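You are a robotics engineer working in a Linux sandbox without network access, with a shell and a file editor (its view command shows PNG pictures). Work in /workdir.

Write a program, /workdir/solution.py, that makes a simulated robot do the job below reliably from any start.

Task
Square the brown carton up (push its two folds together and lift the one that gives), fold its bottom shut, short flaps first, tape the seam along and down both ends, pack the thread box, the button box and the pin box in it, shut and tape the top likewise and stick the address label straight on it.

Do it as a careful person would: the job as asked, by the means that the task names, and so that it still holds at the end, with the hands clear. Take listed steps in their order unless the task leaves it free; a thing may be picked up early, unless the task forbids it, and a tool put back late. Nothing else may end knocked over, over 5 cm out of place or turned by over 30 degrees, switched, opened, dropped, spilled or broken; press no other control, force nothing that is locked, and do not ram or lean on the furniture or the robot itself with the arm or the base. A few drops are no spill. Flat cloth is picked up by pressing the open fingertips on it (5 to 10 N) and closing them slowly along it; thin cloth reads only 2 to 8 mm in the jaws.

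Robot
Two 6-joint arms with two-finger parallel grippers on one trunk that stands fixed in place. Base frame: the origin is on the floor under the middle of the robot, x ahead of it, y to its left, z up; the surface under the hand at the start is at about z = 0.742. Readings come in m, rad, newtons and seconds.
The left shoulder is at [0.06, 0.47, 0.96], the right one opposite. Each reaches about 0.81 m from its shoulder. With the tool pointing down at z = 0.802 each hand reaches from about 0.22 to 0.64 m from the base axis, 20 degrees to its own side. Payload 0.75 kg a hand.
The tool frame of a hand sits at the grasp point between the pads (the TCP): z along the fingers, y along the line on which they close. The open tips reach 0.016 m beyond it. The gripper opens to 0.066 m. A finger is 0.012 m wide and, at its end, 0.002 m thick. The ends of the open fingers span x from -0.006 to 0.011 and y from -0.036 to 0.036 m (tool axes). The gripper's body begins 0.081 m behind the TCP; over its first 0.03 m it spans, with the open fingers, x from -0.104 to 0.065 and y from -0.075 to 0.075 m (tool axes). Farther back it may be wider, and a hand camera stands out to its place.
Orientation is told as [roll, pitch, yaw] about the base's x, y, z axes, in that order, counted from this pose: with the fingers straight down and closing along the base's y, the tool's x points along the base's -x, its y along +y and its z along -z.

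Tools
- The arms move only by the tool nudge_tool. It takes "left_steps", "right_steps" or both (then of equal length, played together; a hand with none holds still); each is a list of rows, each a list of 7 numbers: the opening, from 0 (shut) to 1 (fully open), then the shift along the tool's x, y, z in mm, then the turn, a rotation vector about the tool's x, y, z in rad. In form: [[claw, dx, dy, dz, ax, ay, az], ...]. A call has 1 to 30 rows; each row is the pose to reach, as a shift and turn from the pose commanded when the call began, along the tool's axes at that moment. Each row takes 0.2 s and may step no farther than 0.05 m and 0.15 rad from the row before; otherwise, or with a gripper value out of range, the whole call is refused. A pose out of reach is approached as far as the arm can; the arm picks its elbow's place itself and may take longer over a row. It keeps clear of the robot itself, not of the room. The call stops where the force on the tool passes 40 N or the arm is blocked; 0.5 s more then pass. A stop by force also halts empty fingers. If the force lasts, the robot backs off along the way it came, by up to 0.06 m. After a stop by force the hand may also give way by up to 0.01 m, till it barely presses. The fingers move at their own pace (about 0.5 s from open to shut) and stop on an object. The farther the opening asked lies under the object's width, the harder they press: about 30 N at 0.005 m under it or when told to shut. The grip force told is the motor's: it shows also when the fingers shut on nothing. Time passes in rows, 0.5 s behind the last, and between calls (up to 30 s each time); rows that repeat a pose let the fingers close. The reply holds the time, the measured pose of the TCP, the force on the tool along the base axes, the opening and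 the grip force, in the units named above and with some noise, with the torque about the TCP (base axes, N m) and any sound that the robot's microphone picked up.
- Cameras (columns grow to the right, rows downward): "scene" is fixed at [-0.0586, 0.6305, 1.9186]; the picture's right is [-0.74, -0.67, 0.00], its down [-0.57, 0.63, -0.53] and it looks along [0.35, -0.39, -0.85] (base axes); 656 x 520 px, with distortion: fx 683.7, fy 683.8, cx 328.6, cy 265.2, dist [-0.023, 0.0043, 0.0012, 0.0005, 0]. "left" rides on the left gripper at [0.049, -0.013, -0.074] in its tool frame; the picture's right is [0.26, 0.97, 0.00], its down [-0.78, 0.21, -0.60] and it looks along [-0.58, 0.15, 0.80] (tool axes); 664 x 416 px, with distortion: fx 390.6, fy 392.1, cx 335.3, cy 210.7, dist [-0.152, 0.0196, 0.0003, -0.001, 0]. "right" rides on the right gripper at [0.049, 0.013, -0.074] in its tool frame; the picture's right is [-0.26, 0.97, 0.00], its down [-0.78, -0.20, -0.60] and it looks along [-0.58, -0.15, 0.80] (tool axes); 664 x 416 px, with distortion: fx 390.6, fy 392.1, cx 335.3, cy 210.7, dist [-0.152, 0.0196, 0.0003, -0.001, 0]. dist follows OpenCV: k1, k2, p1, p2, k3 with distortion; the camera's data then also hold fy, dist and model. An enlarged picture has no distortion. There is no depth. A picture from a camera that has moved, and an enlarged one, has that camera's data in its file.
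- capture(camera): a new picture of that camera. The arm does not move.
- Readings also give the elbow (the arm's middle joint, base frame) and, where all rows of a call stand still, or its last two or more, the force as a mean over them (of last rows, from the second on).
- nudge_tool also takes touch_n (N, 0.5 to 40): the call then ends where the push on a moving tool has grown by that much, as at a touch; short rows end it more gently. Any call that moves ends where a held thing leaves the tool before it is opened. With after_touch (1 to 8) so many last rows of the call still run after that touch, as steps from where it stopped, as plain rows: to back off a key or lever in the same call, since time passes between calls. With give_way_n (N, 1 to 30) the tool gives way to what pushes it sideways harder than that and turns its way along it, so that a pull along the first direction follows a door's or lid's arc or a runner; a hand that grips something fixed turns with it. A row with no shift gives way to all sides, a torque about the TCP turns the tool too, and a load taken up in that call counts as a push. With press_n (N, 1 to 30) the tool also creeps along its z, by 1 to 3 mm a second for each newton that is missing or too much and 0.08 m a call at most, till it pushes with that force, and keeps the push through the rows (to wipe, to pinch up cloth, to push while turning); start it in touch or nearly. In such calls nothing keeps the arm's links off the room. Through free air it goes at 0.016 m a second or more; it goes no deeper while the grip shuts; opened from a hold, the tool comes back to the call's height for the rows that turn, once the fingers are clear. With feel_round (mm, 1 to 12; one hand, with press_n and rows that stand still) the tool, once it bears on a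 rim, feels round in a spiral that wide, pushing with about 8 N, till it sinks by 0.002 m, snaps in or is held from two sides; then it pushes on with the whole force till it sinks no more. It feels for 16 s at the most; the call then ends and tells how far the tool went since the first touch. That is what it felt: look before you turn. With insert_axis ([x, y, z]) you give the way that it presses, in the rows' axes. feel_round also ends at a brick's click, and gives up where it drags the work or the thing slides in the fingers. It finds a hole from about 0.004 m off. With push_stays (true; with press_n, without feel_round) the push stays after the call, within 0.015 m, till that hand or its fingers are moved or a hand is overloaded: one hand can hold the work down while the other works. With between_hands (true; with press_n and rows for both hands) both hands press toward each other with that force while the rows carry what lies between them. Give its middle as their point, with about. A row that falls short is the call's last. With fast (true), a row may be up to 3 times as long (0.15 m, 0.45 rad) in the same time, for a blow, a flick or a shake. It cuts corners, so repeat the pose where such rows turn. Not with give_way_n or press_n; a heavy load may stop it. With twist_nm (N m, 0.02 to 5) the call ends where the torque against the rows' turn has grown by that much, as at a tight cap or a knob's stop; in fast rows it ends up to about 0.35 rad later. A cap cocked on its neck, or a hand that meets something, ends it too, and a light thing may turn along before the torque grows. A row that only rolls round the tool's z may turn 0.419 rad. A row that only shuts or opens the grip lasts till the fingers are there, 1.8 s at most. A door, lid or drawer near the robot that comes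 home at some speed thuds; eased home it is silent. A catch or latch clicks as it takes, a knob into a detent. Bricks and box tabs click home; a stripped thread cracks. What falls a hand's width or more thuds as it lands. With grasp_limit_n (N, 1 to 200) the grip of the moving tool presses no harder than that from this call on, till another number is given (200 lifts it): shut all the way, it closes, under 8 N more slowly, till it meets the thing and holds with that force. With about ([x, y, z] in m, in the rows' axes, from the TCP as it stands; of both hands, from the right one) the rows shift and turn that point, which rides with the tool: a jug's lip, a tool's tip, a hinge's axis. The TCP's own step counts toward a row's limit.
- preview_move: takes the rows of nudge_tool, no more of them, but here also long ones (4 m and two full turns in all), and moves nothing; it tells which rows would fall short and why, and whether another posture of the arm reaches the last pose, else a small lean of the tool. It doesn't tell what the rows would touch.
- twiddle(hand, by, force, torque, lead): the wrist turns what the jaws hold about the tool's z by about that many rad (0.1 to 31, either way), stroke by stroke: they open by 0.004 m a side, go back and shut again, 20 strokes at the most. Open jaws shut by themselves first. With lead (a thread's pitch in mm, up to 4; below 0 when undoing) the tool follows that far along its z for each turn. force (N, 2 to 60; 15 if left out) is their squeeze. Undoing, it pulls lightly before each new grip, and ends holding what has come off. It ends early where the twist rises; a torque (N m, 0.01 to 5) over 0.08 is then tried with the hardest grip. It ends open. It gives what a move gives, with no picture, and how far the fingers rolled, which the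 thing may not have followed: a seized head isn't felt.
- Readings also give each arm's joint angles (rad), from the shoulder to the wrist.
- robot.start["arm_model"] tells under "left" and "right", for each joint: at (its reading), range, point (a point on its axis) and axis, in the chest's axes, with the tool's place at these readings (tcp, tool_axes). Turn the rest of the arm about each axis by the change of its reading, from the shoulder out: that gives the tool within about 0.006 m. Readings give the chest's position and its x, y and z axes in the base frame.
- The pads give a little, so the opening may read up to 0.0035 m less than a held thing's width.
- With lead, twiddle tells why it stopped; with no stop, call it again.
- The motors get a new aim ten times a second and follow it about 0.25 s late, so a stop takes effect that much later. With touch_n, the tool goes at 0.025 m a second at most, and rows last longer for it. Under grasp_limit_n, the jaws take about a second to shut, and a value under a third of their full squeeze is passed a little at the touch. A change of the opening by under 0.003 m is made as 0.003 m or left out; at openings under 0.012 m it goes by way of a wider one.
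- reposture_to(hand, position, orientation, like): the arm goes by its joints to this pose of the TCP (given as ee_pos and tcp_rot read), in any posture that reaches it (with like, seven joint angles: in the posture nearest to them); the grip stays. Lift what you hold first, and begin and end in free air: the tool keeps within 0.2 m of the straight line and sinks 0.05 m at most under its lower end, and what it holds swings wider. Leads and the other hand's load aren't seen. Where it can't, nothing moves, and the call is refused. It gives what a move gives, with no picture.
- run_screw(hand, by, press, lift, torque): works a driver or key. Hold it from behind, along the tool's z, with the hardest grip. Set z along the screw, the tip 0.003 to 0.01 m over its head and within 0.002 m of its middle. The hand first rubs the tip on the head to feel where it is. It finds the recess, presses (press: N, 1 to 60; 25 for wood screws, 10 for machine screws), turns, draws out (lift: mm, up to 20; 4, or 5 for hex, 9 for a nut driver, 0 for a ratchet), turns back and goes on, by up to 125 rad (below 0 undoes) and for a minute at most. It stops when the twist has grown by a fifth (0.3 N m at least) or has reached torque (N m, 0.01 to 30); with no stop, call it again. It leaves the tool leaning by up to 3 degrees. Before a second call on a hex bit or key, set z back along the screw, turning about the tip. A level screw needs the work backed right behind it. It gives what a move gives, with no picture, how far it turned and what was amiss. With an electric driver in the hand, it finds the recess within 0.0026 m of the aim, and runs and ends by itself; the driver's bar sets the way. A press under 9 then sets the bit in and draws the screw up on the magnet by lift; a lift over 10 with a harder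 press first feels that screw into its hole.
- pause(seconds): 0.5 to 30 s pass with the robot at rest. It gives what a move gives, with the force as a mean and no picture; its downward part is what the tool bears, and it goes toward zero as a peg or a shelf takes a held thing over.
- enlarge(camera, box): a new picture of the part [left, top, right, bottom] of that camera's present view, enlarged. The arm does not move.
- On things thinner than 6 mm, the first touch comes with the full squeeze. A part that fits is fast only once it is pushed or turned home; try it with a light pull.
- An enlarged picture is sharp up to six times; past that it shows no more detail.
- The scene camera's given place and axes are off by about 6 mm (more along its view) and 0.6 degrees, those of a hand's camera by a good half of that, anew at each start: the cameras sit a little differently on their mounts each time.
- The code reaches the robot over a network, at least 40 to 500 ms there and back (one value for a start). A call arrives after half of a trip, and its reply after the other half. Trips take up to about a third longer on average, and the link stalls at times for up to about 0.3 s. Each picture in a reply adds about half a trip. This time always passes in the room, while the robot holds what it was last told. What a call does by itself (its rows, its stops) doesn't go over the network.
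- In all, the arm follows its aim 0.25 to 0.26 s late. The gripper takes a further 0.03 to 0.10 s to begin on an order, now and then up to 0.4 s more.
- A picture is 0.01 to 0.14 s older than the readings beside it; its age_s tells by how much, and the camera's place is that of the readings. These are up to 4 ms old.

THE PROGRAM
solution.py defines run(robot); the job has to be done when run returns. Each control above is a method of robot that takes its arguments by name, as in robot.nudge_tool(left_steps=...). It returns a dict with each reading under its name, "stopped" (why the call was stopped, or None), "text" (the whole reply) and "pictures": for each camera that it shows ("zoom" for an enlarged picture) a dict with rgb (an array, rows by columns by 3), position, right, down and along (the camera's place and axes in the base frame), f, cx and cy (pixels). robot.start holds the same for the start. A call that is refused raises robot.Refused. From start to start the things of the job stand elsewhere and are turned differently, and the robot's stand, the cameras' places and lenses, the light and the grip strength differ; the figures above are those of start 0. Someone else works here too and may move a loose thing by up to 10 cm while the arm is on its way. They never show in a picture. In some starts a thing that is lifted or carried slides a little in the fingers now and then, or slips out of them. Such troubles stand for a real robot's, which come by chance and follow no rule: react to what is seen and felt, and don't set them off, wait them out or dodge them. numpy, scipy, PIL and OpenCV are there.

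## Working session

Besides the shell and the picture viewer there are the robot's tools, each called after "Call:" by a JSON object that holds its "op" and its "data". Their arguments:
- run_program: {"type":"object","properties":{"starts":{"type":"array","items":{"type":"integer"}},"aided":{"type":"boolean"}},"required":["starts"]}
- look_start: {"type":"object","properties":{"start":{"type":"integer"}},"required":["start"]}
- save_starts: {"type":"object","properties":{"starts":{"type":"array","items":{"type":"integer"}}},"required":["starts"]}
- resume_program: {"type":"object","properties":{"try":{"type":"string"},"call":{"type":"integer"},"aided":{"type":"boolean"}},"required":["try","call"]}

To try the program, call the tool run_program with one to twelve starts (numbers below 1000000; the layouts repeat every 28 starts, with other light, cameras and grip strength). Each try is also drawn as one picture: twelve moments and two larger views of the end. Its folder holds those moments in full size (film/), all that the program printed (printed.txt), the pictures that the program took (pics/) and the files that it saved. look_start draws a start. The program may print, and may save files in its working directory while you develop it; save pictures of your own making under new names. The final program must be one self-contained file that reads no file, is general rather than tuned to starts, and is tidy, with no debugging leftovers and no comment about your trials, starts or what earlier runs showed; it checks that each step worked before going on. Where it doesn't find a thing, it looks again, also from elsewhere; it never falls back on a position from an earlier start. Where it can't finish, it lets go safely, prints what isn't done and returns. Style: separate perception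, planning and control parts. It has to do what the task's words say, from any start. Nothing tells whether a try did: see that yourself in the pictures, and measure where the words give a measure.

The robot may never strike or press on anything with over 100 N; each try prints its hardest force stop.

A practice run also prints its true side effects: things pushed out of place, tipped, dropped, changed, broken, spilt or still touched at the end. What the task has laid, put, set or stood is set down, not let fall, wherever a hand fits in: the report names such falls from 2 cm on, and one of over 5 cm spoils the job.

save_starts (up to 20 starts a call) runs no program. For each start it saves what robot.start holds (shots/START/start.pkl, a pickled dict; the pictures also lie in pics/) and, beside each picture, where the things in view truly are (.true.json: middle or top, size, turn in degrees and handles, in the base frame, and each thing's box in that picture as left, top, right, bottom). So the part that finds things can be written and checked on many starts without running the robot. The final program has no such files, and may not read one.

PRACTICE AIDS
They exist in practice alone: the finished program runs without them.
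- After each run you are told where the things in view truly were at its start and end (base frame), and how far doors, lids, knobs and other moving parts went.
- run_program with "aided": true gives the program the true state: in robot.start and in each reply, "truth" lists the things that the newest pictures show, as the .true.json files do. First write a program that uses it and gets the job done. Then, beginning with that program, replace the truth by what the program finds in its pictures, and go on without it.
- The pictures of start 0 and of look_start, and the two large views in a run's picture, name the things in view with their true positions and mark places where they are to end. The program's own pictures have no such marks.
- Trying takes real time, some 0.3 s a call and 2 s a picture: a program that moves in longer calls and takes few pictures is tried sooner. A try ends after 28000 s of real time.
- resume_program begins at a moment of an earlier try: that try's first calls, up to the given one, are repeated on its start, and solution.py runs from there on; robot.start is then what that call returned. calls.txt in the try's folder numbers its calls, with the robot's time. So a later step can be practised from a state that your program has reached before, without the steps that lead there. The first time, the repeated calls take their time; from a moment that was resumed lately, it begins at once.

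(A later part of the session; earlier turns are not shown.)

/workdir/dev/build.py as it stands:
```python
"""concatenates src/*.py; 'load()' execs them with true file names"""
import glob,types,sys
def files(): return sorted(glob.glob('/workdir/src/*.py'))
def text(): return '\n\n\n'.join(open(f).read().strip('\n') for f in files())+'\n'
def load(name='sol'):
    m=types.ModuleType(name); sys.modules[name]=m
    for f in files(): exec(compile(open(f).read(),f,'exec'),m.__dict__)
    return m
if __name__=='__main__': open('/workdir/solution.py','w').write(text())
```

```bash
cd /workdir; cat src/86_pack.py src/90_run.py
```

```text
def turn_over(place):
    """Squeezes the carton between two opposite upright edges and turns it about that diagonal."""
    arms, carton = place.arms, place.things[CARTON]
    target = plan_packing_place(place.fixed(boxes=True), place.things["mat"], carton)
    stages = turning_over(carton, target)
    place.take_places({side: at_edge(side, *stages[0], out=0.045) for side in SIDES})
    if carton_has_moved(place):
        return
    arms.move(edge_paths(stages[:1], out=0.012))
    arms.settle(*SIDES)
    arms.move(edge_paths(stages[:1]), step=0.004)
    arms.move(edge_paths(stages[:1], 9), hold=2)
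    arms.move(edge_paths(stages, 9), step=0.012, spin=0.07, restarts=2)
    arms.move(edge_paths(stages[-1:]), step=0.01)
    arms.move(edge_paths(stages[-1:], out=0.05), step=0.01)
    place.things[CARTON] = target
    inspect(place, guesses=[carton])


def pack(place, name):
    """Takes a box by one end, lowers it into the carton until it nears the floor and lets go."""
    arms, hand = place.arms, place.arms[LEFT]
    if hand.held is None:
        place.rest(RIGHT, around(place.things[CARTON].top, 0.15))
        take_box(place, name, BOX_SIZES[name][0] / 2 - 0.018, range(PACKING[name][1], 22, 4))
        arms.shift(LEFT, 0.04 * Z, step=0.015)
    way_in, way_out = packing_path(place.things[CARTON], hand.held, name)
    place.travel(LEFT, way_in[0])
    if carton_has_moved(place):
        return
    arms.settle(LEFT)
    arms.move({LEFT: way_in[1:3]}, step=0.02)
    arms.move({LEFT: way_in[3:]}, step=0.008, spin=0.06)
    arms.grip(LEFT, min(1.0, (hand.opening + 0.012) / JAW))
    hand.let_go()
    arms.move({LEFT: way_out}, step=0.02)


def is_packed(place, name):
    """Looks into the carton for a box that is neither on the table nor in the hand."""
    if name in place.things or place.arms[LEFT].held is not None:
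        return False
    for side, direction in ((LEFT, -Z), (RIGHT, 0.3 * X - Z), (LEFT, 0.4 * Y - Z)):
        view = place.look(side, place.things[CARTON].centre, 0.08, direction, 0.28)
        share = share_in_carton(place.things[CARTON], name, [view])
        print("in carton", name, share)
        if share > 0.15:
            return True
    place.tumbled.add(name)
    locate(place, name, scan(place))
    return False


def draw_along(place, target):
    """Pinches the near short flap of the open carton and draws the carton to the target."""
    arms, carton = place.arms, place.things[CARTON]
    above, *path = easiest(LEFT, turning_paths(carton, target), place.fixed())[0]
    place.rest(RIGHT, around(target.top, 0.15))
    place.travel(LEFT, above)
    if carton_has_moved(place):
        return
    arms.settle(LEFT)
    arms.move({LEFT: path[0]}, step=0.015)
    arms.grip(LEFT, 0.0, hold=4, grasp_limit_n=200)
    arms.move({LEFT: [goal.by(0.004 * Z, grip=0.0) for goal in path] + [path[-1].by(grip=0.0)]},
              step=0.012, spin=0.06)
    arms.grip(LEFT, 0.6)
    arms.shift(LEFT, -0.08 * path[-1].R[:, 2])
    place.things[CARTON] = glide(carton, target, 1)
    inspect(place)


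def take_label(place):
    """Pinches the label's free end and peels it off the feeder."""
    arms, hand = place.arms, place.arms[RIGHT]
    above, goal, *path = easiest(RIGHT, label_grasps(place.things[FEEDER]),
                                 place.fixed(without=FEEDER))[0]
    place.take_places({RIGHT: above})
    if has_moved(place, FEEDER, [place.view(RIGHT), place.close_view(goal.p, 0.14)], 0.002):
        return
    arms.settle(RIGHT)
    arms.move({RIGHT: goal}, step=0.01)
    arms.settle(RIGHT)
    arms.move({RIGHT: path[0]}, hold=2, grasp_limit_n=200)
    arms.move({RIGHT: path[1]}, hold=4)
    arms.move({RIGHT: path[2:]}, step=0.005)
    hand.hold(pinched_label(-90).carried(HOME, hand.pose), LABEL_BALLS)
    feeder = place.things[FEEDER]
    place.things[FEEDER] = Thing(BARE_FEEDER_SHAPE, feeder.p, feeder.R)


def lay_label(place):
    """Lays the label on the carton; the left hand holds it while the right lets go, and wipes."""
    arms, hand, carton = place.arms, place.arms[RIGHT], place.things[CARTON]
    place.take_places({RIGHT: label_path(carton, hand.held, LABEL_LAYING)[0]})
    expected = hand.held.carried(HOME, hand.pose)
    views = [place.look(LEFT, expected.p, 0.06, vec(0.1, -0.6, -1), 0.22), place.close_view(expected.p, 0.12)]
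    label, fit = fit_held_label(expected, hand.pose, views, list(place.things.values()))
    print("label", fit, (expected.R.T @ (label.p - expected.p)).round(4), np.degrees(rotvec(expected.R.T @ label.R)).round(1))
    if fit < 0.4:
        raise Trouble("the label is not in the hand")
    hand.hold(label, LABEL_BALLS)
    if carton_has_moved(place):
        return
    carton, held = place.things[CARTON], hand.held
    path = label_path(carton, held, LABEL_LAYING)
    arms.move({RIGHT: path[0]}, step=0.01)
    arms.settle(RIGHT)
    arms.move({RIGHT: path[1:]}, step=0.006, spin=0.06)
    hand.let_go()
    wipe = easiest(LEFT, wiping_paths(carton), place.fixed())[0]
    place.travel(LEFT, wipe[0], room=0.012)
    bear_down(place, wipe, 12)
    leave = label_path(carton, held, LABEL_LEAVING, 0.15)
    arms.move({RIGHT: leave[0]}, step=0.004, hold=3)
    arms.move({RIGHT: leave[1]}, step=0.004)
    arms.move({LEFT: wipe[1].by(-0.035 * carton.u, push=-8 * Z)}, step=0.005)
    arms.move({RIGHT: leave[2]}, step=0.01)
    arms.move({LEFT: wipe[1].by(0.047 * carton.u, push=-8 * Z)}, step=0.005)
    lift_off(place, LEFT)


def label_is_on(place):
    """Looks whether the label lies flat and straight on the top of the carton."""
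    carton = place.things[CARTON]
    label = Thing(LABEL_SHAPE, carton.top + carton.R @ vec(0, LABEL_ASIDE, 0.0025), carton.R)
    place.rest(RIGHT, around(carton.top, 0.15))
    views = [place.look(LEFT, label.p, 0.07, -Z, 0.22)]
    place.rest(LEFT, around(carton.top, 0.15))
    label, fit = best_fit([label], views + [place.close_view(label.p, 0.14)], [carton])
    print("label on", fit, carton.R.T @ (label.p - carton.top), heading(label.R[:, 0]) - heading(carton.u))
    return fit > 0.5 and norm(label.R[:, 0] - carton.u) < np.radians(8)
def recover(place):
    """After trouble: backs the hands off, and notes what they have lost."""
    for side in SIDES:
        hand = place.arms[side]
        if hand.held is not None and hand.held.shape is not LABEL_SHAPE and hand.opening < 0.012:
            hand.let_go()
        if hand.held is None:
            place.withdraw(side)


def persist(place, step, done, look_again, tries=6):
    """Repeats a step until it is seen to be done."""
    reason = "it did not work"
    for _ in range(tries):
        try:
            step(place)
            if done(place):
                return
        except Trouble as trouble:
            reason = trouble
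            print(f"Trying again, as {trouble}.")
            recover(place)
            look_again(place)
            if done(place):
                return
    raise Trouble(reason)


def look_for_carton(place):
    """Finds the carton again, flat or opened to any angle."""
    carton = place.things[CARTON]
    if abs(carton.R[2, 2]) < 0.5:
        place.things[CARTON] = carton.with_joints(0, max(carton.corner_angle, 8))
        inspect(place, loose=(0,))
    else:
        inspect(place, loose=(0, 1, 2, 3, 4))


def square_carton(place):
    rises = itertools.cycle(TIP_RISES)

    def step(place):
        if place.things[CARTON].corner_angle < 12:
            lay_out(place)
        square_up(place, dict(zip(SIDES, next(rises))))

    persist(place, step, lambda place: place.things[CARTON].corner_angle > 78, look_for_carton)


def stand_carton(place):
    persist(place, stand_up, lambda place: place.things[CARTON].R[2, 2] > 0.9, look_for_carton)


def shut_flaps(place):
    def folded(pair, angle):
        return lambda place: place.things[CARTON].joints[list(pair)].min() > angle

    persist(place, lambda place: fold_flaps(place, True), folded(SHORT_FLAPS, 74), look_for_carton)
    persist(place, lambda place: fold_flaps(place, False), folded(LONG_FLAPS, 36), look_for_carton)


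def tape_up(place):
    hand = place.arms[RIGHT]
    persist(place, take_gun, lambda place: hand.held is not None, lambda place: locate(place, GUN, scan(place)))
    for _ in range(4):
        if start_strip(place):
            break
    run_strip(place)
    end_strip(place)
    put_gun(place)
    if not tape_is_on(place):
        print("TAPE NOT ON")


def turn_carton_over(place):
    persist(place, turn_over, lambda place: place.things[CARTON].joints[LOWER] > 45, inspect)


def pack_boxes(place):
    for name in PACKING:
        persist(place, lambda place: pack(place, name), lambda place: is_packed(place, name), inspect)


def turn_carton_round(place):
    target = closing_place(place, True)

    def is_there(place):
        carton = place.things[CARTON]
        return norm(carton.centre - target.centre) < 0.02 and norm(carton.u - target.u) < 0.1

    persist(place, lambda place: draw_along(place, target), is_there, inspect)


def stick_label(place):
    hand = place.arms[RIGHT]
    persist(place, take_label, lambda place: hand.held is not None, lambda place: None)
    for _ in range(4):
        if hand.held is not None:
            lay_label(place)
    if not label_is_on(place):
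        raise Trouble("the label does not lie straight on the carton")


STEPS = ((calibrate, "finding the mat"), (survey, "finding the things"),
         (square_carton, "squaring the carton up"), (stand_carton, "standing it up"),
         (shut_flaps, "shutting its bottom"), (tape_up, "taping its bottom"),
         (turn_carton_over, "turning it over"), (pack_boxes, "packing the boxes"),
         (turn_carton_round, "turning it round"), (shut_flaps, "shutting its top"),
         (tape_up, "taping its top"), (stick_label, "sticking the label on"))


def run(robot):
    place = Workplace(robot)
    for index, (step, _) in enumerate(STEPS):
        try:
            step(place)
        except Trouble as trouble:
            recover(place)
            print(f"Stopped, as {trouble}. Not done:", ", ".join(name for _, name in STEPS[index:]))
            return
```

```bash
cd /workdir; cat src/30_vision.py
```

```text
# ======================================================================================
# Perception: pictures, and the fitting of shapes to them
# ======================================================================================

class View:
    """A picture with the place of its camera, and the colour of each pixel by name.

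    Colours are judged against that of the table. Dark pixels near the given balls are taken
    for the robot and count neither for nor against a fit.
    """

    def __init__(self, picture, balls, table_colour=None, pose=None):
        self.position, self.axes = pose or camera_pose(picture)
        self.focal = vec(picture["f"], picture.get("fy", picture["f"]))
        self.centre = vec(picture["cx"], picture["cy"])
        self.lens = picture["dist"] if picture.get("dist") is not None else np.zeros(5)
        self.rgb = cv2.GaussianBlur(picture["rgb"].astype(np.float32), (0, 0), 0.8)
        self.size = np.array(self.rgb.shape[1::-1])
        logs = np.log(self.rgb + 8)
        self.table_colour = self._table_colour(logs) if table_colour is None else table_colour
        red, green, blue = np.moveaxis(logs - self.table_colour.astype(np.float32), -1, 0)
        clipped = self.rgb[..., 0] > 248
        red = np.where(clipped, np.maximum(red, (green - 0.42 * blue) / 0.58), red)
        self.light = (red + green + blue) / 3
        self.warmth = red - blue
        self.hue = green - red + 0.42 * self.warmth
        self.hidden = self._robot_pixels(*balls)
        self._colours = {}

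    def _table_colour(self, logs):
        x, y = np.meshgrid(np.linspace(0.33, 0.6, 40), np.linspace(-0.55, 0.55, 120))
        pixels = self.project(np.stack([x, y, np.full_like(x, TABLE_Z)], -1).reshape(-1, 3))
        pixels = pixels[self.shows(pixels)].astype(int)
        samples = logs[pixels[:, 1], pixels[:, 0]] if len(pixels) > 200 else logs.reshape(-1, 3)
        light = samples.sum(1)
        return np.median(samples[light >= np.percentile(light, 75)], 0)

    def _robot_pixels(self, centres, radii):
        near = np.zeros(self.light.shape, np.uint8)
        depths = self.depth(centres)
        for pixel, depth, radius in zip(self.project(centres), depths, radii):
            if depth > 0.01:
                size = self.focal[0] * (radius + 0.012) / depth
                cv2.circle(near, tuple(int(v) for v in pixel), int(size), 1, -1)
        grey = (self.light < -0.45) & (self.warmth < -0.08) | (self.light < -1.1) & (
            self.warmth < 0.3)
        robot = (near & grey & (np.abs(self.hue) < 0.15) & (self.warmth > -0.5)).astype(np.uint8)
        robot = cv2.morphologyEx(robot, cv2.MORPH_OPEN, np.ones((3, 3), np.uint8))
        return cv2.dilate(robot, np.ones((5, 5), np.uint8)).astype(np.float32)

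    def colour(self, name):
        """How surely each pixel has this colour, from 0 to 1."""
        if name not in self._colours:
            sure = COLOURS[name](self.light, self.warmth, self.hue)
            self._colours[name] = sure.astype(np.float32)
        return self._colours[name]

    def depth(self, points):
        return (points - self.position) @ self.axes[:, 2]

    def project(self, points, pose=None):
        position, axes = pose or (self.position, self.axes)
        local = (points - position) @ axes
        depth = np.maximum(local[..., 2], 0.002)
        x, y = local[..., 0] / depth, local[..., 1] / depth
        k1, k2, p1, p2, _ = self.lens
        r = np.minimum(x * x + y * y, 2.0)
        scale = 1 + k1 * r + k2 * r * r
        return np.stack([x * scale + 2 * p1 * x * y + p2 * (r + 2 * x * x),
                         y * scale + 2 * p2 * x * y + p1 * (r + 2 * y * y)],
                        -1) * self.focal + self.centre

    def shows(self, pixels):
        return ((pixels > 2) & (pixels < self.size - 3)).all(-1)

    def read(self, image, pixels, outside=0.0):
        """Values of an image at a two-dimensional array of pixel positions."""
        if pixels.size == 0:
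            return np.zeros(pixels.shape[:-1] + image.shape[2:], np.float32)
        return cv2.remap(image, np.clip(pixels, -9, 9000).astype(np.float32), None,
                         cv2.INTER_LINEAR, borderMode=cv2.BORDER_CONSTANT, borderValue=outside)

    def clear(self, pixels):
        return self.read(self.hidden, pixels, 1.0) < 0.1


def camera_pose(picture):
    return (np.array(picture["position"], float),
            axes_from(np.array(picture["along"], float), np.array(picture["down"], float)))


def untinted(hue, width=0.1):
    return ramp(np.abs(hue), width + 0.1, width)


COLOURS = {
    "card": lambda light, warmth, hue: (ramp(warmth, 0.15, 0.27) * ramp(warmth, 1.05, 0.8)
                                        * untinted(hue)),
    "tape": lambda light, warmth, hue: ramp(warmth, 0.55, 0.75) * untinted(hue, 0.17),
    "red": lambda light, warmth, hue: ramp(hue, -0.08, -0.2) * ramp(warmth, -0.05, 0.1),
    "purple": lambda light, warmth, hue: ramp(hue, -0.08, -0.2) * ramp(warmth, 0.05, -0.1),
    "green": lambda light, warmth, hue: ramp(hue, 0.08, 0.2),
    "blue": lambda light, warmth, hue: ramp(warmth, -0.42, -0.58) * untinted(hue, 0.15),
    "white": lambda light, warmth, hue: (ramp(warmth, 0.03, -0.1) * ramp(light, -0.6, -0.35)
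                                         * untinted(hue)),
    "dark": lambda light, warmth, hue: (ramp(light, -0.45, -0.75) * ramp(warmth, 0.1, -0.05)
                                        * ramp(warmth, -0.6, -0.45) * untinted(hue)),
}


class Solid(NamedTuple):
    """A convex prism: a counter-clockwise polygon between two heights."""
    polygon: np.ndarray
    low: float
    high: float
    colour: str


def slab(x, y, z, colour):
    return Solid(np.array([(x[0], y[0]), (x[1], y[0]), (x[1], y[1]), (x[0], y[1])]), *z, colour)


def disc(centre, radius, z, colour, corners=24):
    angles = np.arange(corners) * 2 * np.pi / corners
    radius *= 2 / (1 + np.cos(np.pi / corners))
    return Solid(centre + radius * np.c_[np.cos(angles), np.sin(angles)], *z, colour)


class Shape:
    """Solids with points along their edges; links maps joint angles to the solids' frames."""

    def __init__(self, solids, spacing=0.008, links=None):
        self.solids, self.links = solids, links
        self.colours = np.array([solid.colour for solid in solids])
        faces = max(len(solid.polygon) for solid in solids) + 2
        self.normals = np.zeros((len(solids), faces, 3))
        self.offsets = np.ones((len(solids), faces))
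        rows = []
        for index, solid in enumerate(solids):
            low = np.c_[solid.polygon, np.full(len(solid.polygon), solid.low)]
            high = low + (solid.high - solid.low) * Z
            sides = unit(np.cross(np.roll(low, -1, 0) - low, Z))
            self.normals[index, :len(low) + 2] = np.vstack([sides, Z, -Z])
            self.offsets[index, :len(low) + 2] = np.r_[dot(sides, low), solid.high, -solid.low]
            for i, side in enumerate(sides):
                j = (i + 1) % len(low)
                for a, b, other in ((low[i], low[j], -Z), (high[i], high[j], Z),
                                    (low[i], high[i], sides[i - 1])):
                    count = round(norm(b - a) / spacing) if solid.colour else 0
                    rows += [(index, a + (b - a) * (k + 0.5) / count, unit(b - a), side, other)
                             for k in range(count)]
        self.owner, self.points, self.tangents, self.face_a, self.face_b = map(
            np.array, zip(*rows))


class Thing:
    """A shape at a place, with the angles of its joints."""

    def __init__(self, shape, p, R, joints=()):
        self.shape, self.p, self.R, self.joints = shape, p, R, np.array(joints, float)
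        if shape.links:
            axes, places = shape.links(self.joints)
        else:
            axes, places = np.tile(LEVEL, (len(shape.solids), 1, 1)), np.zeros((1, 3))
        self.axes = R @ axes
        self.places = np.broadcast_to(p + places @ R.T, (len(axes), 3))

    def at(self, p=None, R=None, joints=None):
        return type(self)(self.shape, self.p if p is None else p, self.R if R is None else R,
                          self.joints if joints is None else joints)

    def changed(self, change):
        """Shifted by change[:3], turned by change[3:6] and with change[6:] added to the joints."""
        return self.at(self.p + change[:3], rot(np.radians(change[3:6])) @ self.R,
                       self.joints + change[6:])

    def carried(self, before, after):
        """Where it gets to when a frame that holds it goes from one pose to another."""
        R = after[1] @ before[1].T
        return self.at(after[0] + R @ (self.p - before[0]), R @ self.R)

    def point(self, local):
        return self.p + self.R @ local

    def edge_points(self, indices):
        owner = self.shape.owner[indices]
        return self.places[owner] + turned(self.axes[owner], self.shape.points[indices])

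    def corners(self, index):
        solid = self.shape.solids[index]
        local = np.vstack([np.c_[solid.polygon, np.full(len(solid.polygon), z)]
                           for z in (solid.low, solid.high)])
        return self.places[index] + local @ self.axes[index].T

    def blocks(self):
        blocks = []
        for solid, axes, place in zip(self.shape.solids, self.axes, self.places):
            low, high = np.r_[solid.polygon.min(0), solid.low], np.r_[solid.polygon.max(0),
                                                                      solid.high]
            blocks.append(Block(place + axes @ (low + high) / 2, (high - low) / 2, axes))
        return blocks

    def hit(self, origin, directions):
        """How far each ray goes until it meets the thing, and which solid it meets."""
        normals = self.shape.normals @ np.swapaxes(self.axes, 1, 2)
        gaps = self.shape.offsets - dot(normals, (origin - self.places)[:, None])
        rates = (normals.reshape(-1, 3) @ directions.T).reshape(*gaps.shape, -1)
        times = gaps[..., None] / np.where(rates == 0, 1e-12, rates)
        enter = np.where(rates < 0, times, 0).max(1)
        leave = np.where(rates >= 0, times, np.inf).min(1)
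        lengths = np.where(enter < leave, enter, np.inf)
        return lengths.min(0), lengths.argmin(0)


class Outline:
    """The edge points of a thing that a view should show, with their outward normals in it.

    A point is free where another colour lies behind it; elsewhere only shading marks it.
    """

    def __init__(self, thing, view, others=()):
        shape, axes = thing.shape, thing.axes[thing.shape.owner]
        points = thing.edge_points(slice(None))
        rays = unit(points - view.position)
        a, b = turned(axes, shape.face_a), turned(axes, shape.face_b)
        index = np.flatnonzero((dot(a, rays) * dot(b, rays) < 0) & view.shows(
            view.project(points)) & (view.depth(points) > 0.03))
        points, rays, axes = points[index], rays[index], axes[index]
        across = np.cross(turned(axes, shape.tangents[index]), rays)
        outward = unit(across) * np.sign(dot(across, (a + b)[index]))[:, None]
        distance, colours = norm(points - view.position), shape.colours[shape.owner[index]]
        probes = np.vstack([rays, unit(points + 0.003 * outward - view.position)])
        seen = (points[:, 2] > TABLE_Z - 0.004) & (norm(across) > 0.3)
        nearest, free, flush = np.full(len(index), np.inf), np.ones_like(seen), ~seen
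        for body in (thing, *others):
            (ahead, beside), (_, solid) = (np.split(v, 2) for v in body.hit(view.position, probes))
            seen &= (ahead > distance - 0.002) & (beside > distance - 0.02)
            closer = beside < nearest
            nearest = np.minimum(nearest, beside)
            free = np.where(closer, body.shape.colours[solid] != colours, free)
            level = np.abs(dot(body.axes[solid][:, :, 2], axes[:, :, 2])) > 0.85
            flush = np.where(closer, level & (beside < distance + 0.009), flush)
        keep = seen & (free | ~flush)
        self.view, self.index, self.free = view, index[keep], free[keep]
        self.points, self.colours = points[keep], colours[keep]
        self.pixels = view.project(self.points)
        along = view.project(self.points + 0.001 * np.cross(outward, rays)[keep]) - self.pixels
        step = view.project(self.points + 0.001 * outward[keep]) - self.pixels
        normals = unit(along[:, ::-1] * vec(1, -1))
        self.normals = normals * np.sign(dot(normals, step))[:, None]
        self.scale = 1000 * np.abs(dot(self.normals, step))

    def _profile(self, offsets):
        """Pixels along the normals, and how surely each has its edge point's own colour."""
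        pixels = self.pixels[:, None] + offsets[..., None] * self.normals[:, None]
        own = np.zeros(pixels.shape[:2], np.float32)
        for colour in set(self.colours):
            rows = self.colours == colour
            own[rows] = self.view.read(self.view.colour(colour), pixels[rows])
        return pixels, own

    def evidence(self, width):
        """For each point that is not hidden: whether an edge lies within width, from -1 to 1."""
        pixels, own = self._profile(np.maximum(width * self.scale, 2.0)[:, None] * vec(-1, 1))
        light = self.view.read(self.view.light, pixels)
        shading = own[:, 0] * ramp(np.abs(light[:, 0] - light[:, 1]), 0.03, 0.15)
        value = np.where(self.free, np.maximum(own[:, 0] - own[:, 1], 0.5 * shading
                                               - (own[:, 1] > own[:, 0] + 0.5)), shading)
        return value[self.view.clear(pixels).all(1)]

    def matches(self, reach):
        """The likeliest edge within reach of each point: its pixel and its weight."""
        limits = np.maximum(reach * self.scale, 2.0)
        span = int(min(limits.max(initial=2), 90)) + 4
        steps = np.arange(-span, span + 1.0)
        pixels, own = self._profile(steps[None])
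        rgb = self.view.read(self.view.rgb, pixels)
        clear = self.view.clear(pixels)
        change = norm(rgb[:, 2:] - rgb[:, :-2])
        strength = change[:, 2:-2] / (norm(rgb[:, 3:-3]) + 60)
        inside, outside = own[:, :-6], own[:, 6:]
        likely = np.where(self.free[:, None], np.maximum(inside - outside, 0.15 * inside), inside)
        peak = (change[:, 2:-2] >= change[:, 1:-3]) & (change[:, 2:-2] > change[:, 3:-1])
        offsets = steps[3:-3] / limits[:, None]
        merit = likely * ramp(strength, 0.015, 0.12) * (
            peak & clear[:, :-6] & clear[:, 6:] & (np.abs(offsets) <= 1))
        best = (merit * np.sqrt(strength) * np.exp(-offsets ** 2)).argmax(1)
        rows = np.arange(len(best))
        before, here, after = (change[rows, best + k] for k in (1, 2, 3))
        shift = np.clip((after - before) / np.maximum(4 * here - 2 * before - 2 * after, 1e-6),
                        -0.5, 0.5)
        found = self.pixels + (steps[3:-3][best] + shift)[:, None] * self.normals
        return found, merit[rows, best]


def evidence(thing, views, width, others=()):
    return np.concatenate([Outline(thing, view, others).evidence(width) for view in views])


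def score(thing, views, width, others=()):
    return (evidence(thing, views, width, others) - 0.3).sum()


def agreement(thing, views, others=(), least=15):
    """The share of the thing's outline that the views bear out."""
    values = evidence(thing, views, 0.003, others)
    return values.sum() / max(len(values), least)


def robust_step(misses, slopes, weights, x, rounds=8):
    """The change of x that best cancels the misses, outliers aside, and keeps x near zero."""
    step = np.zeros(len(x))
    for _ in range(rounds):
        trusted = slopes.T * (weights / (1 + (misses + slopes @ step) ** 2))
        step = np.linalg.solve(trusted @ slopes + np.eye(len(x)), -trusted @ misses - x)
    return step


def refine(thing, views, spread, others=(), reaches=(0.012, 0.008, 0.005, 0.003, 0.002)):
    """Moves a thing until its outline lies on the edges in the views.

    spread tells for each entry of a change how far the thing may be off, where 0 holds it; or
    it lists whole changes by which the thing may be off.
    """
    steps = np.diag(spread)[np.flatnonzero(spread)] if np.ndim(spread) == 1 else np.array(spread)
    x = np.zeros(len(steps))
    for reach in reaches:
        now = thing.changed(x @ steps)
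        outlines = [Outline(now, view, others) for view in views]
        found, weights = zip(*(outline.matches(reach) for outline in outlines))

        def misses(body):
            return np.concatenate([
                dot(o.view.project(body.edge_points(o.index)) - pixels, o.normals) / o.scale
                for o, pixels in zip(outlines, found)]) / (reach / 3)

        start = misses(now)
        slopes = np.array([misses(thing.changed((x + 0.01 * e) @ steps)) - start
                           for e in np.eye(len(x))]).T / 0.01
        x = x + robust_step(start, slopes, 0.5 * np.concatenate(weights), x)
    return thing.changed(x @ steps)


def sweep(thing, views, entry, amounts, width, others=()):
    """The best of the thing changed in one entry by each of the amounts."""
    change = np.eye(6 + len(thing.joints))[entry]
    return max((thing.changed(amount * change) for amount in amounts),
               key=lambda trial: score(trial, views, width, others))


def fill(image, corners, value):
    cv2.fillConvexPoly(image, cv2.convexHull(np.round(corners).astype(np.int32)), value)


def covered(view, pixels, colour, things):
    """Whether things that are known account for this colour at the pixels."""
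    mask = np.zeros(view.light.shape, np.uint8)
    for thing in things:
        for index in np.flatnonzero(thing.shape.colours == colour):
            corners = thing.corners(index)
            if view.depth(corners).min() > 0.02:
                fill(mask, view.project(np.linspace(corners, np.roll(corners, 1, 0), 8)
                                        .reshape(-1, 3)), 1)
    return view.read(cv2.dilate(mask, np.ones((5, 5), np.uint8)), pixels) > 0


def sightings(thing, views, region, turns, others=(), count=5, cell=0.004):
    """Where in a region of the table the thing may lie, turned by any of turns, best first.

    Each of its colours is mapped as from above and matched with bands along its borders.
    """
    margin, (x0, x1, y0, y1) = 0.24, region
    xs, ys = np.arange(x0 - margin, x1 + margin, cell), np.arange(y0 - margin, y1 + margin, cell)
    half = int(margin / cell)
    tops = [block.centre[2] + np.abs(block.axes[2]) @ block.half for block in thing.blocks()]
    maps = {}
    for colour in set(thing.shape.colours) - {""}:
        height = np.mean(np.array(tops)[thing.shape.colours == colour])
        grid = np.stack(np.meshgrid(xs, ys, [height], indexing="ij"), -1)[:, :, 0]
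        total, seen = 0.0, 0.5
        for view in views:
            pixels = view.project(grid)
            clear = view.clear(pixels) & ~covered(view, pixels, colour, others)
            total = total + clear * (view.read(view.colour(colour), pixels) - 0.3)
            seen = seen + clear
        maps[colour] = (total / seen).astype(np.float32)
    found = []
    for angle in turns:
        trial = thing.at(R=turn(Z, angle) @ thing.R)
        plan = np.full((2 * half + 1,) * 2, 255, np.uint8)
        for index in np.argsort(tops):
            if thing.shape.colours[index] in maps:
                corners = (trial.corners(index) - trial.p)[:, 1::-1] / cell + half
                fill(plan, corners, list(maps).index(thing.shape.colours[index]))
        votes = 0.0
        for number, colour_map in enumerate(maps.values()):
            mask, band = (plan == number).astype(np.uint8), np.ones((9, 9), np.uint8)
            pattern = 2.0 * mask - cv2.erode(mask, band) - cv2.dilate(mask, band)
            votes = votes + cv2.matchTemplate(colour_map, pattern.astype(np.float32), cv2.TM_CCORR)
        for _ in range(2):
            i, j = np.unravel_index(votes.argmax(), votes.shape)
            found.append((votes[i, j], angle, trial.at(p=vec(xs[i + half], ys[j + half],
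                                                             thing.p[2]))))
            votes[max(i - 10, 0):i + 11, max(j - 10, 0):j + 11] = -np.inf
    best = []
    for _, angle, trial in sorted(found, key=lambda entry: -entry[0]):
        if all(norm(trial.p - other.p) > 0.025 or abs(wrap(angle - other_angle)) > 25
               for other_angle, other in best):
            best.append((angle, trial))
    return [trial for _, trial in best[:count]]


def silhouette_matches(thing, middle, view, colour, turns, reach, count=3):
    """The thing, turned about middle and slid by up to reach, where its silhouette fits best."""
    colours = (view.colour(colour) - 0.4) * (1 - view.hidden)
    slopes = np.array([view.project(middle + 0.01 * axis) - view.project(middle) for axis in (X, Y)]).T / 0.01
    span = int(reach * norm(slopes).max())
    padded = cv2.copyMakeBorder(colours, *[span] * 4, cv2.BORDER_CONSTANT, value=0)
    found = []
    for angle in turns:
        trial = thing.carried((middle, LEVEL), (middle, turn(Z, angle)))
        mask = np.zeros(colours.shape, np.uint8)
        for index in range(len(trial.axes)):
            fill(mask, view.project(trial.corners(index)), 1)
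        band = np.ones((2 * int(0.012 * norm(slopes).max()) + 1,) * 2, np.uint8)
        pattern = 2.0 * mask - cv2.erode(mask, band) - cv2.dilate(mask, band)
        votes = cv2.matchTemplate(padded, pattern.astype(np.float32), cv2.TM_CCORR)
        row, column = np.unravel_index(votes.argmax(), votes.shape)
        shift = np.linalg.solve(slopes, vec(column, row) - span)
        found.append((votes[row, column], trial.at(trial.p + np.r_[shift, 0])))
    return [trial for _, trial in sorted(found, key=lambda entry: -entry[0])[:count]]
```

```bash
cd /workdir; cat dev/layouts.py; cat dev/shots.py; cat dev/vis.py; nproc; ls runs | tail -12; du -sh runs; df -h . | tail -1
```

```text
import sys; sys.path.insert(0,'/workdir/dev')
from vis import *
M=pickle.load(open('/workdir/dev/mats.pkl','rb'))
def from_truth(T):
    o={}
    if 'brown carton' in T: t=T['brown carton']; o[CARTON]=lying_carton(*t['centre'][:2],t['yaw'])
    for k in BOX_SIZES:
        if k in T: o[k]=Thing(BOX_SHAPES[k],vec(*T[k]['centre']),turn(Z,T[k]['yaw']))
    if 'address label' in T: t=T['address label']; o[FEEDER]=Thing(FEEDER_SHAPE,vec(*t['centre'][:2],LABEL_Z),turn(Z,t['yaw']+90))
    if 'blue tape gun' in T: t=T['blue tape gun']; R=turn(Z,t['yaw']); o[GUN]=Thing(GUN_SHAPE,vec(*t['centre'])+R@vec(.037,.0075,0),R)
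    return o
def layout(n):
    T={}
    for c in ('left','right','scene'): T.update({t['name']:t for t in json.load(open(f'/workdir/shots/{n}/pics/000_{c}.true.json'))['things']})
    o=from_truth(T); mat=Thing(MAT_SHAPE,M[n][0],LEVEL)
    if GUN not in o:
        r=pickle.load(open(f'/workdir/shots/{n}/start.pkl','rb')); v=View(r['pictures']['scene'],rballs(r)); g,a=find(KINDS[GUN],[v],(.4,.8,-.5,-.1),list(o.values()))
        o[GUN]=g if a>.3 and abs(heading(g.R[:,0])-90)<30 else Thing(GUN_SHAPE,o[FEEDER].p*vec(1,1,0)+vec(.21,-.03,GUN_Z),turn(Z,90))
    return o,mat,Thing(POSTER_SHAPE,*M[n][1:])
def fixed_blocks(o,poster): return [STAND,poster_block(poster)]+o[GUN].blocks()+o[FEEDER].blocks()
import sys; sys.path.insert(0,'/workdir/dev')
from harness import *
from vis import sheet
run=sys.argv[1]; ns=[int(a) for a in sys.argv[3:]]
S=[d for d in load_shots(run) if d['n'] in ns]
sheet([decoded(d).picture['rgb'] for d in S],int(sys.argv[2]),w=500)
print([(d['n'],d['shot'].camera) for d in S])
import sys; sys.path.insert(0,'/workdir/dev')
import build,pickle,json,time,glob,os; build.load()
from sol import *
np.set_printoptions(precision=4,suppress=True,linewidth=200)
def draw(view,things,others=(),hid=True):
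    im=view.rgb.clip(0,255).astype('u1').copy()
    if hid: im[view.hidden>.5]=im[view.hidden>.5]//2+np.array([0,0,40],'u1')
    for t in things:
        o=Outline(t,view,[x for x in others if x is not t])
        for p,f in zip(o.pixels,o.free): cv2.circle(im,(int(p[0]*16),int(p[1]*16)),22,(255,0,255) if f else (0,255,255),-1,cv2.LINE_AA,4)
    return im
def sheet(ims,cols,w=520,h=None,out='/workdir/view/a.png'):
    h=h or int(w*.72); I=[]
    for im in ims:
        s=min(w/im.shape[1],h/im.shape[0]); x=cv2.resize(im,None,fx=s,fy=s,interpolation=cv2.INTER_AREA); c=np.zeros((h,w,3),'u1'); c[:min(h,x.shape[0]),:min(w,x.shape[1])]=x[:h,:w]; I.append(c)
    I+=[I[0]*0]*(-len(I)%cols); cv2.imwrite(out,np.vstack([np.hstack(I[i:i+cols]) for i in range(0,len(I),cols)])[...,::-1])
def rq(r,h): return np.delete(r[h+'_joint angles'],2)*(vec(-1,1,1,-1,1,-1) if h=='left' else 1)
def rballs(r):
    b=[Chain(h,rq(r,h)).silhouette(r[h+'_grip_width']/JAW) for h in SIDES]; return np.vstack([x[0] for x in b]),np.concatenate([x[1] for x in b])
2
074_start15
075_start15
076_start1
076_start13
076_start15
076_start16
076_start21
076_start24
076_start7
076_start8
077_start21
078_start7
2.2G	runs
/dev/vda        252G  3.8G   78G   5% /
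```

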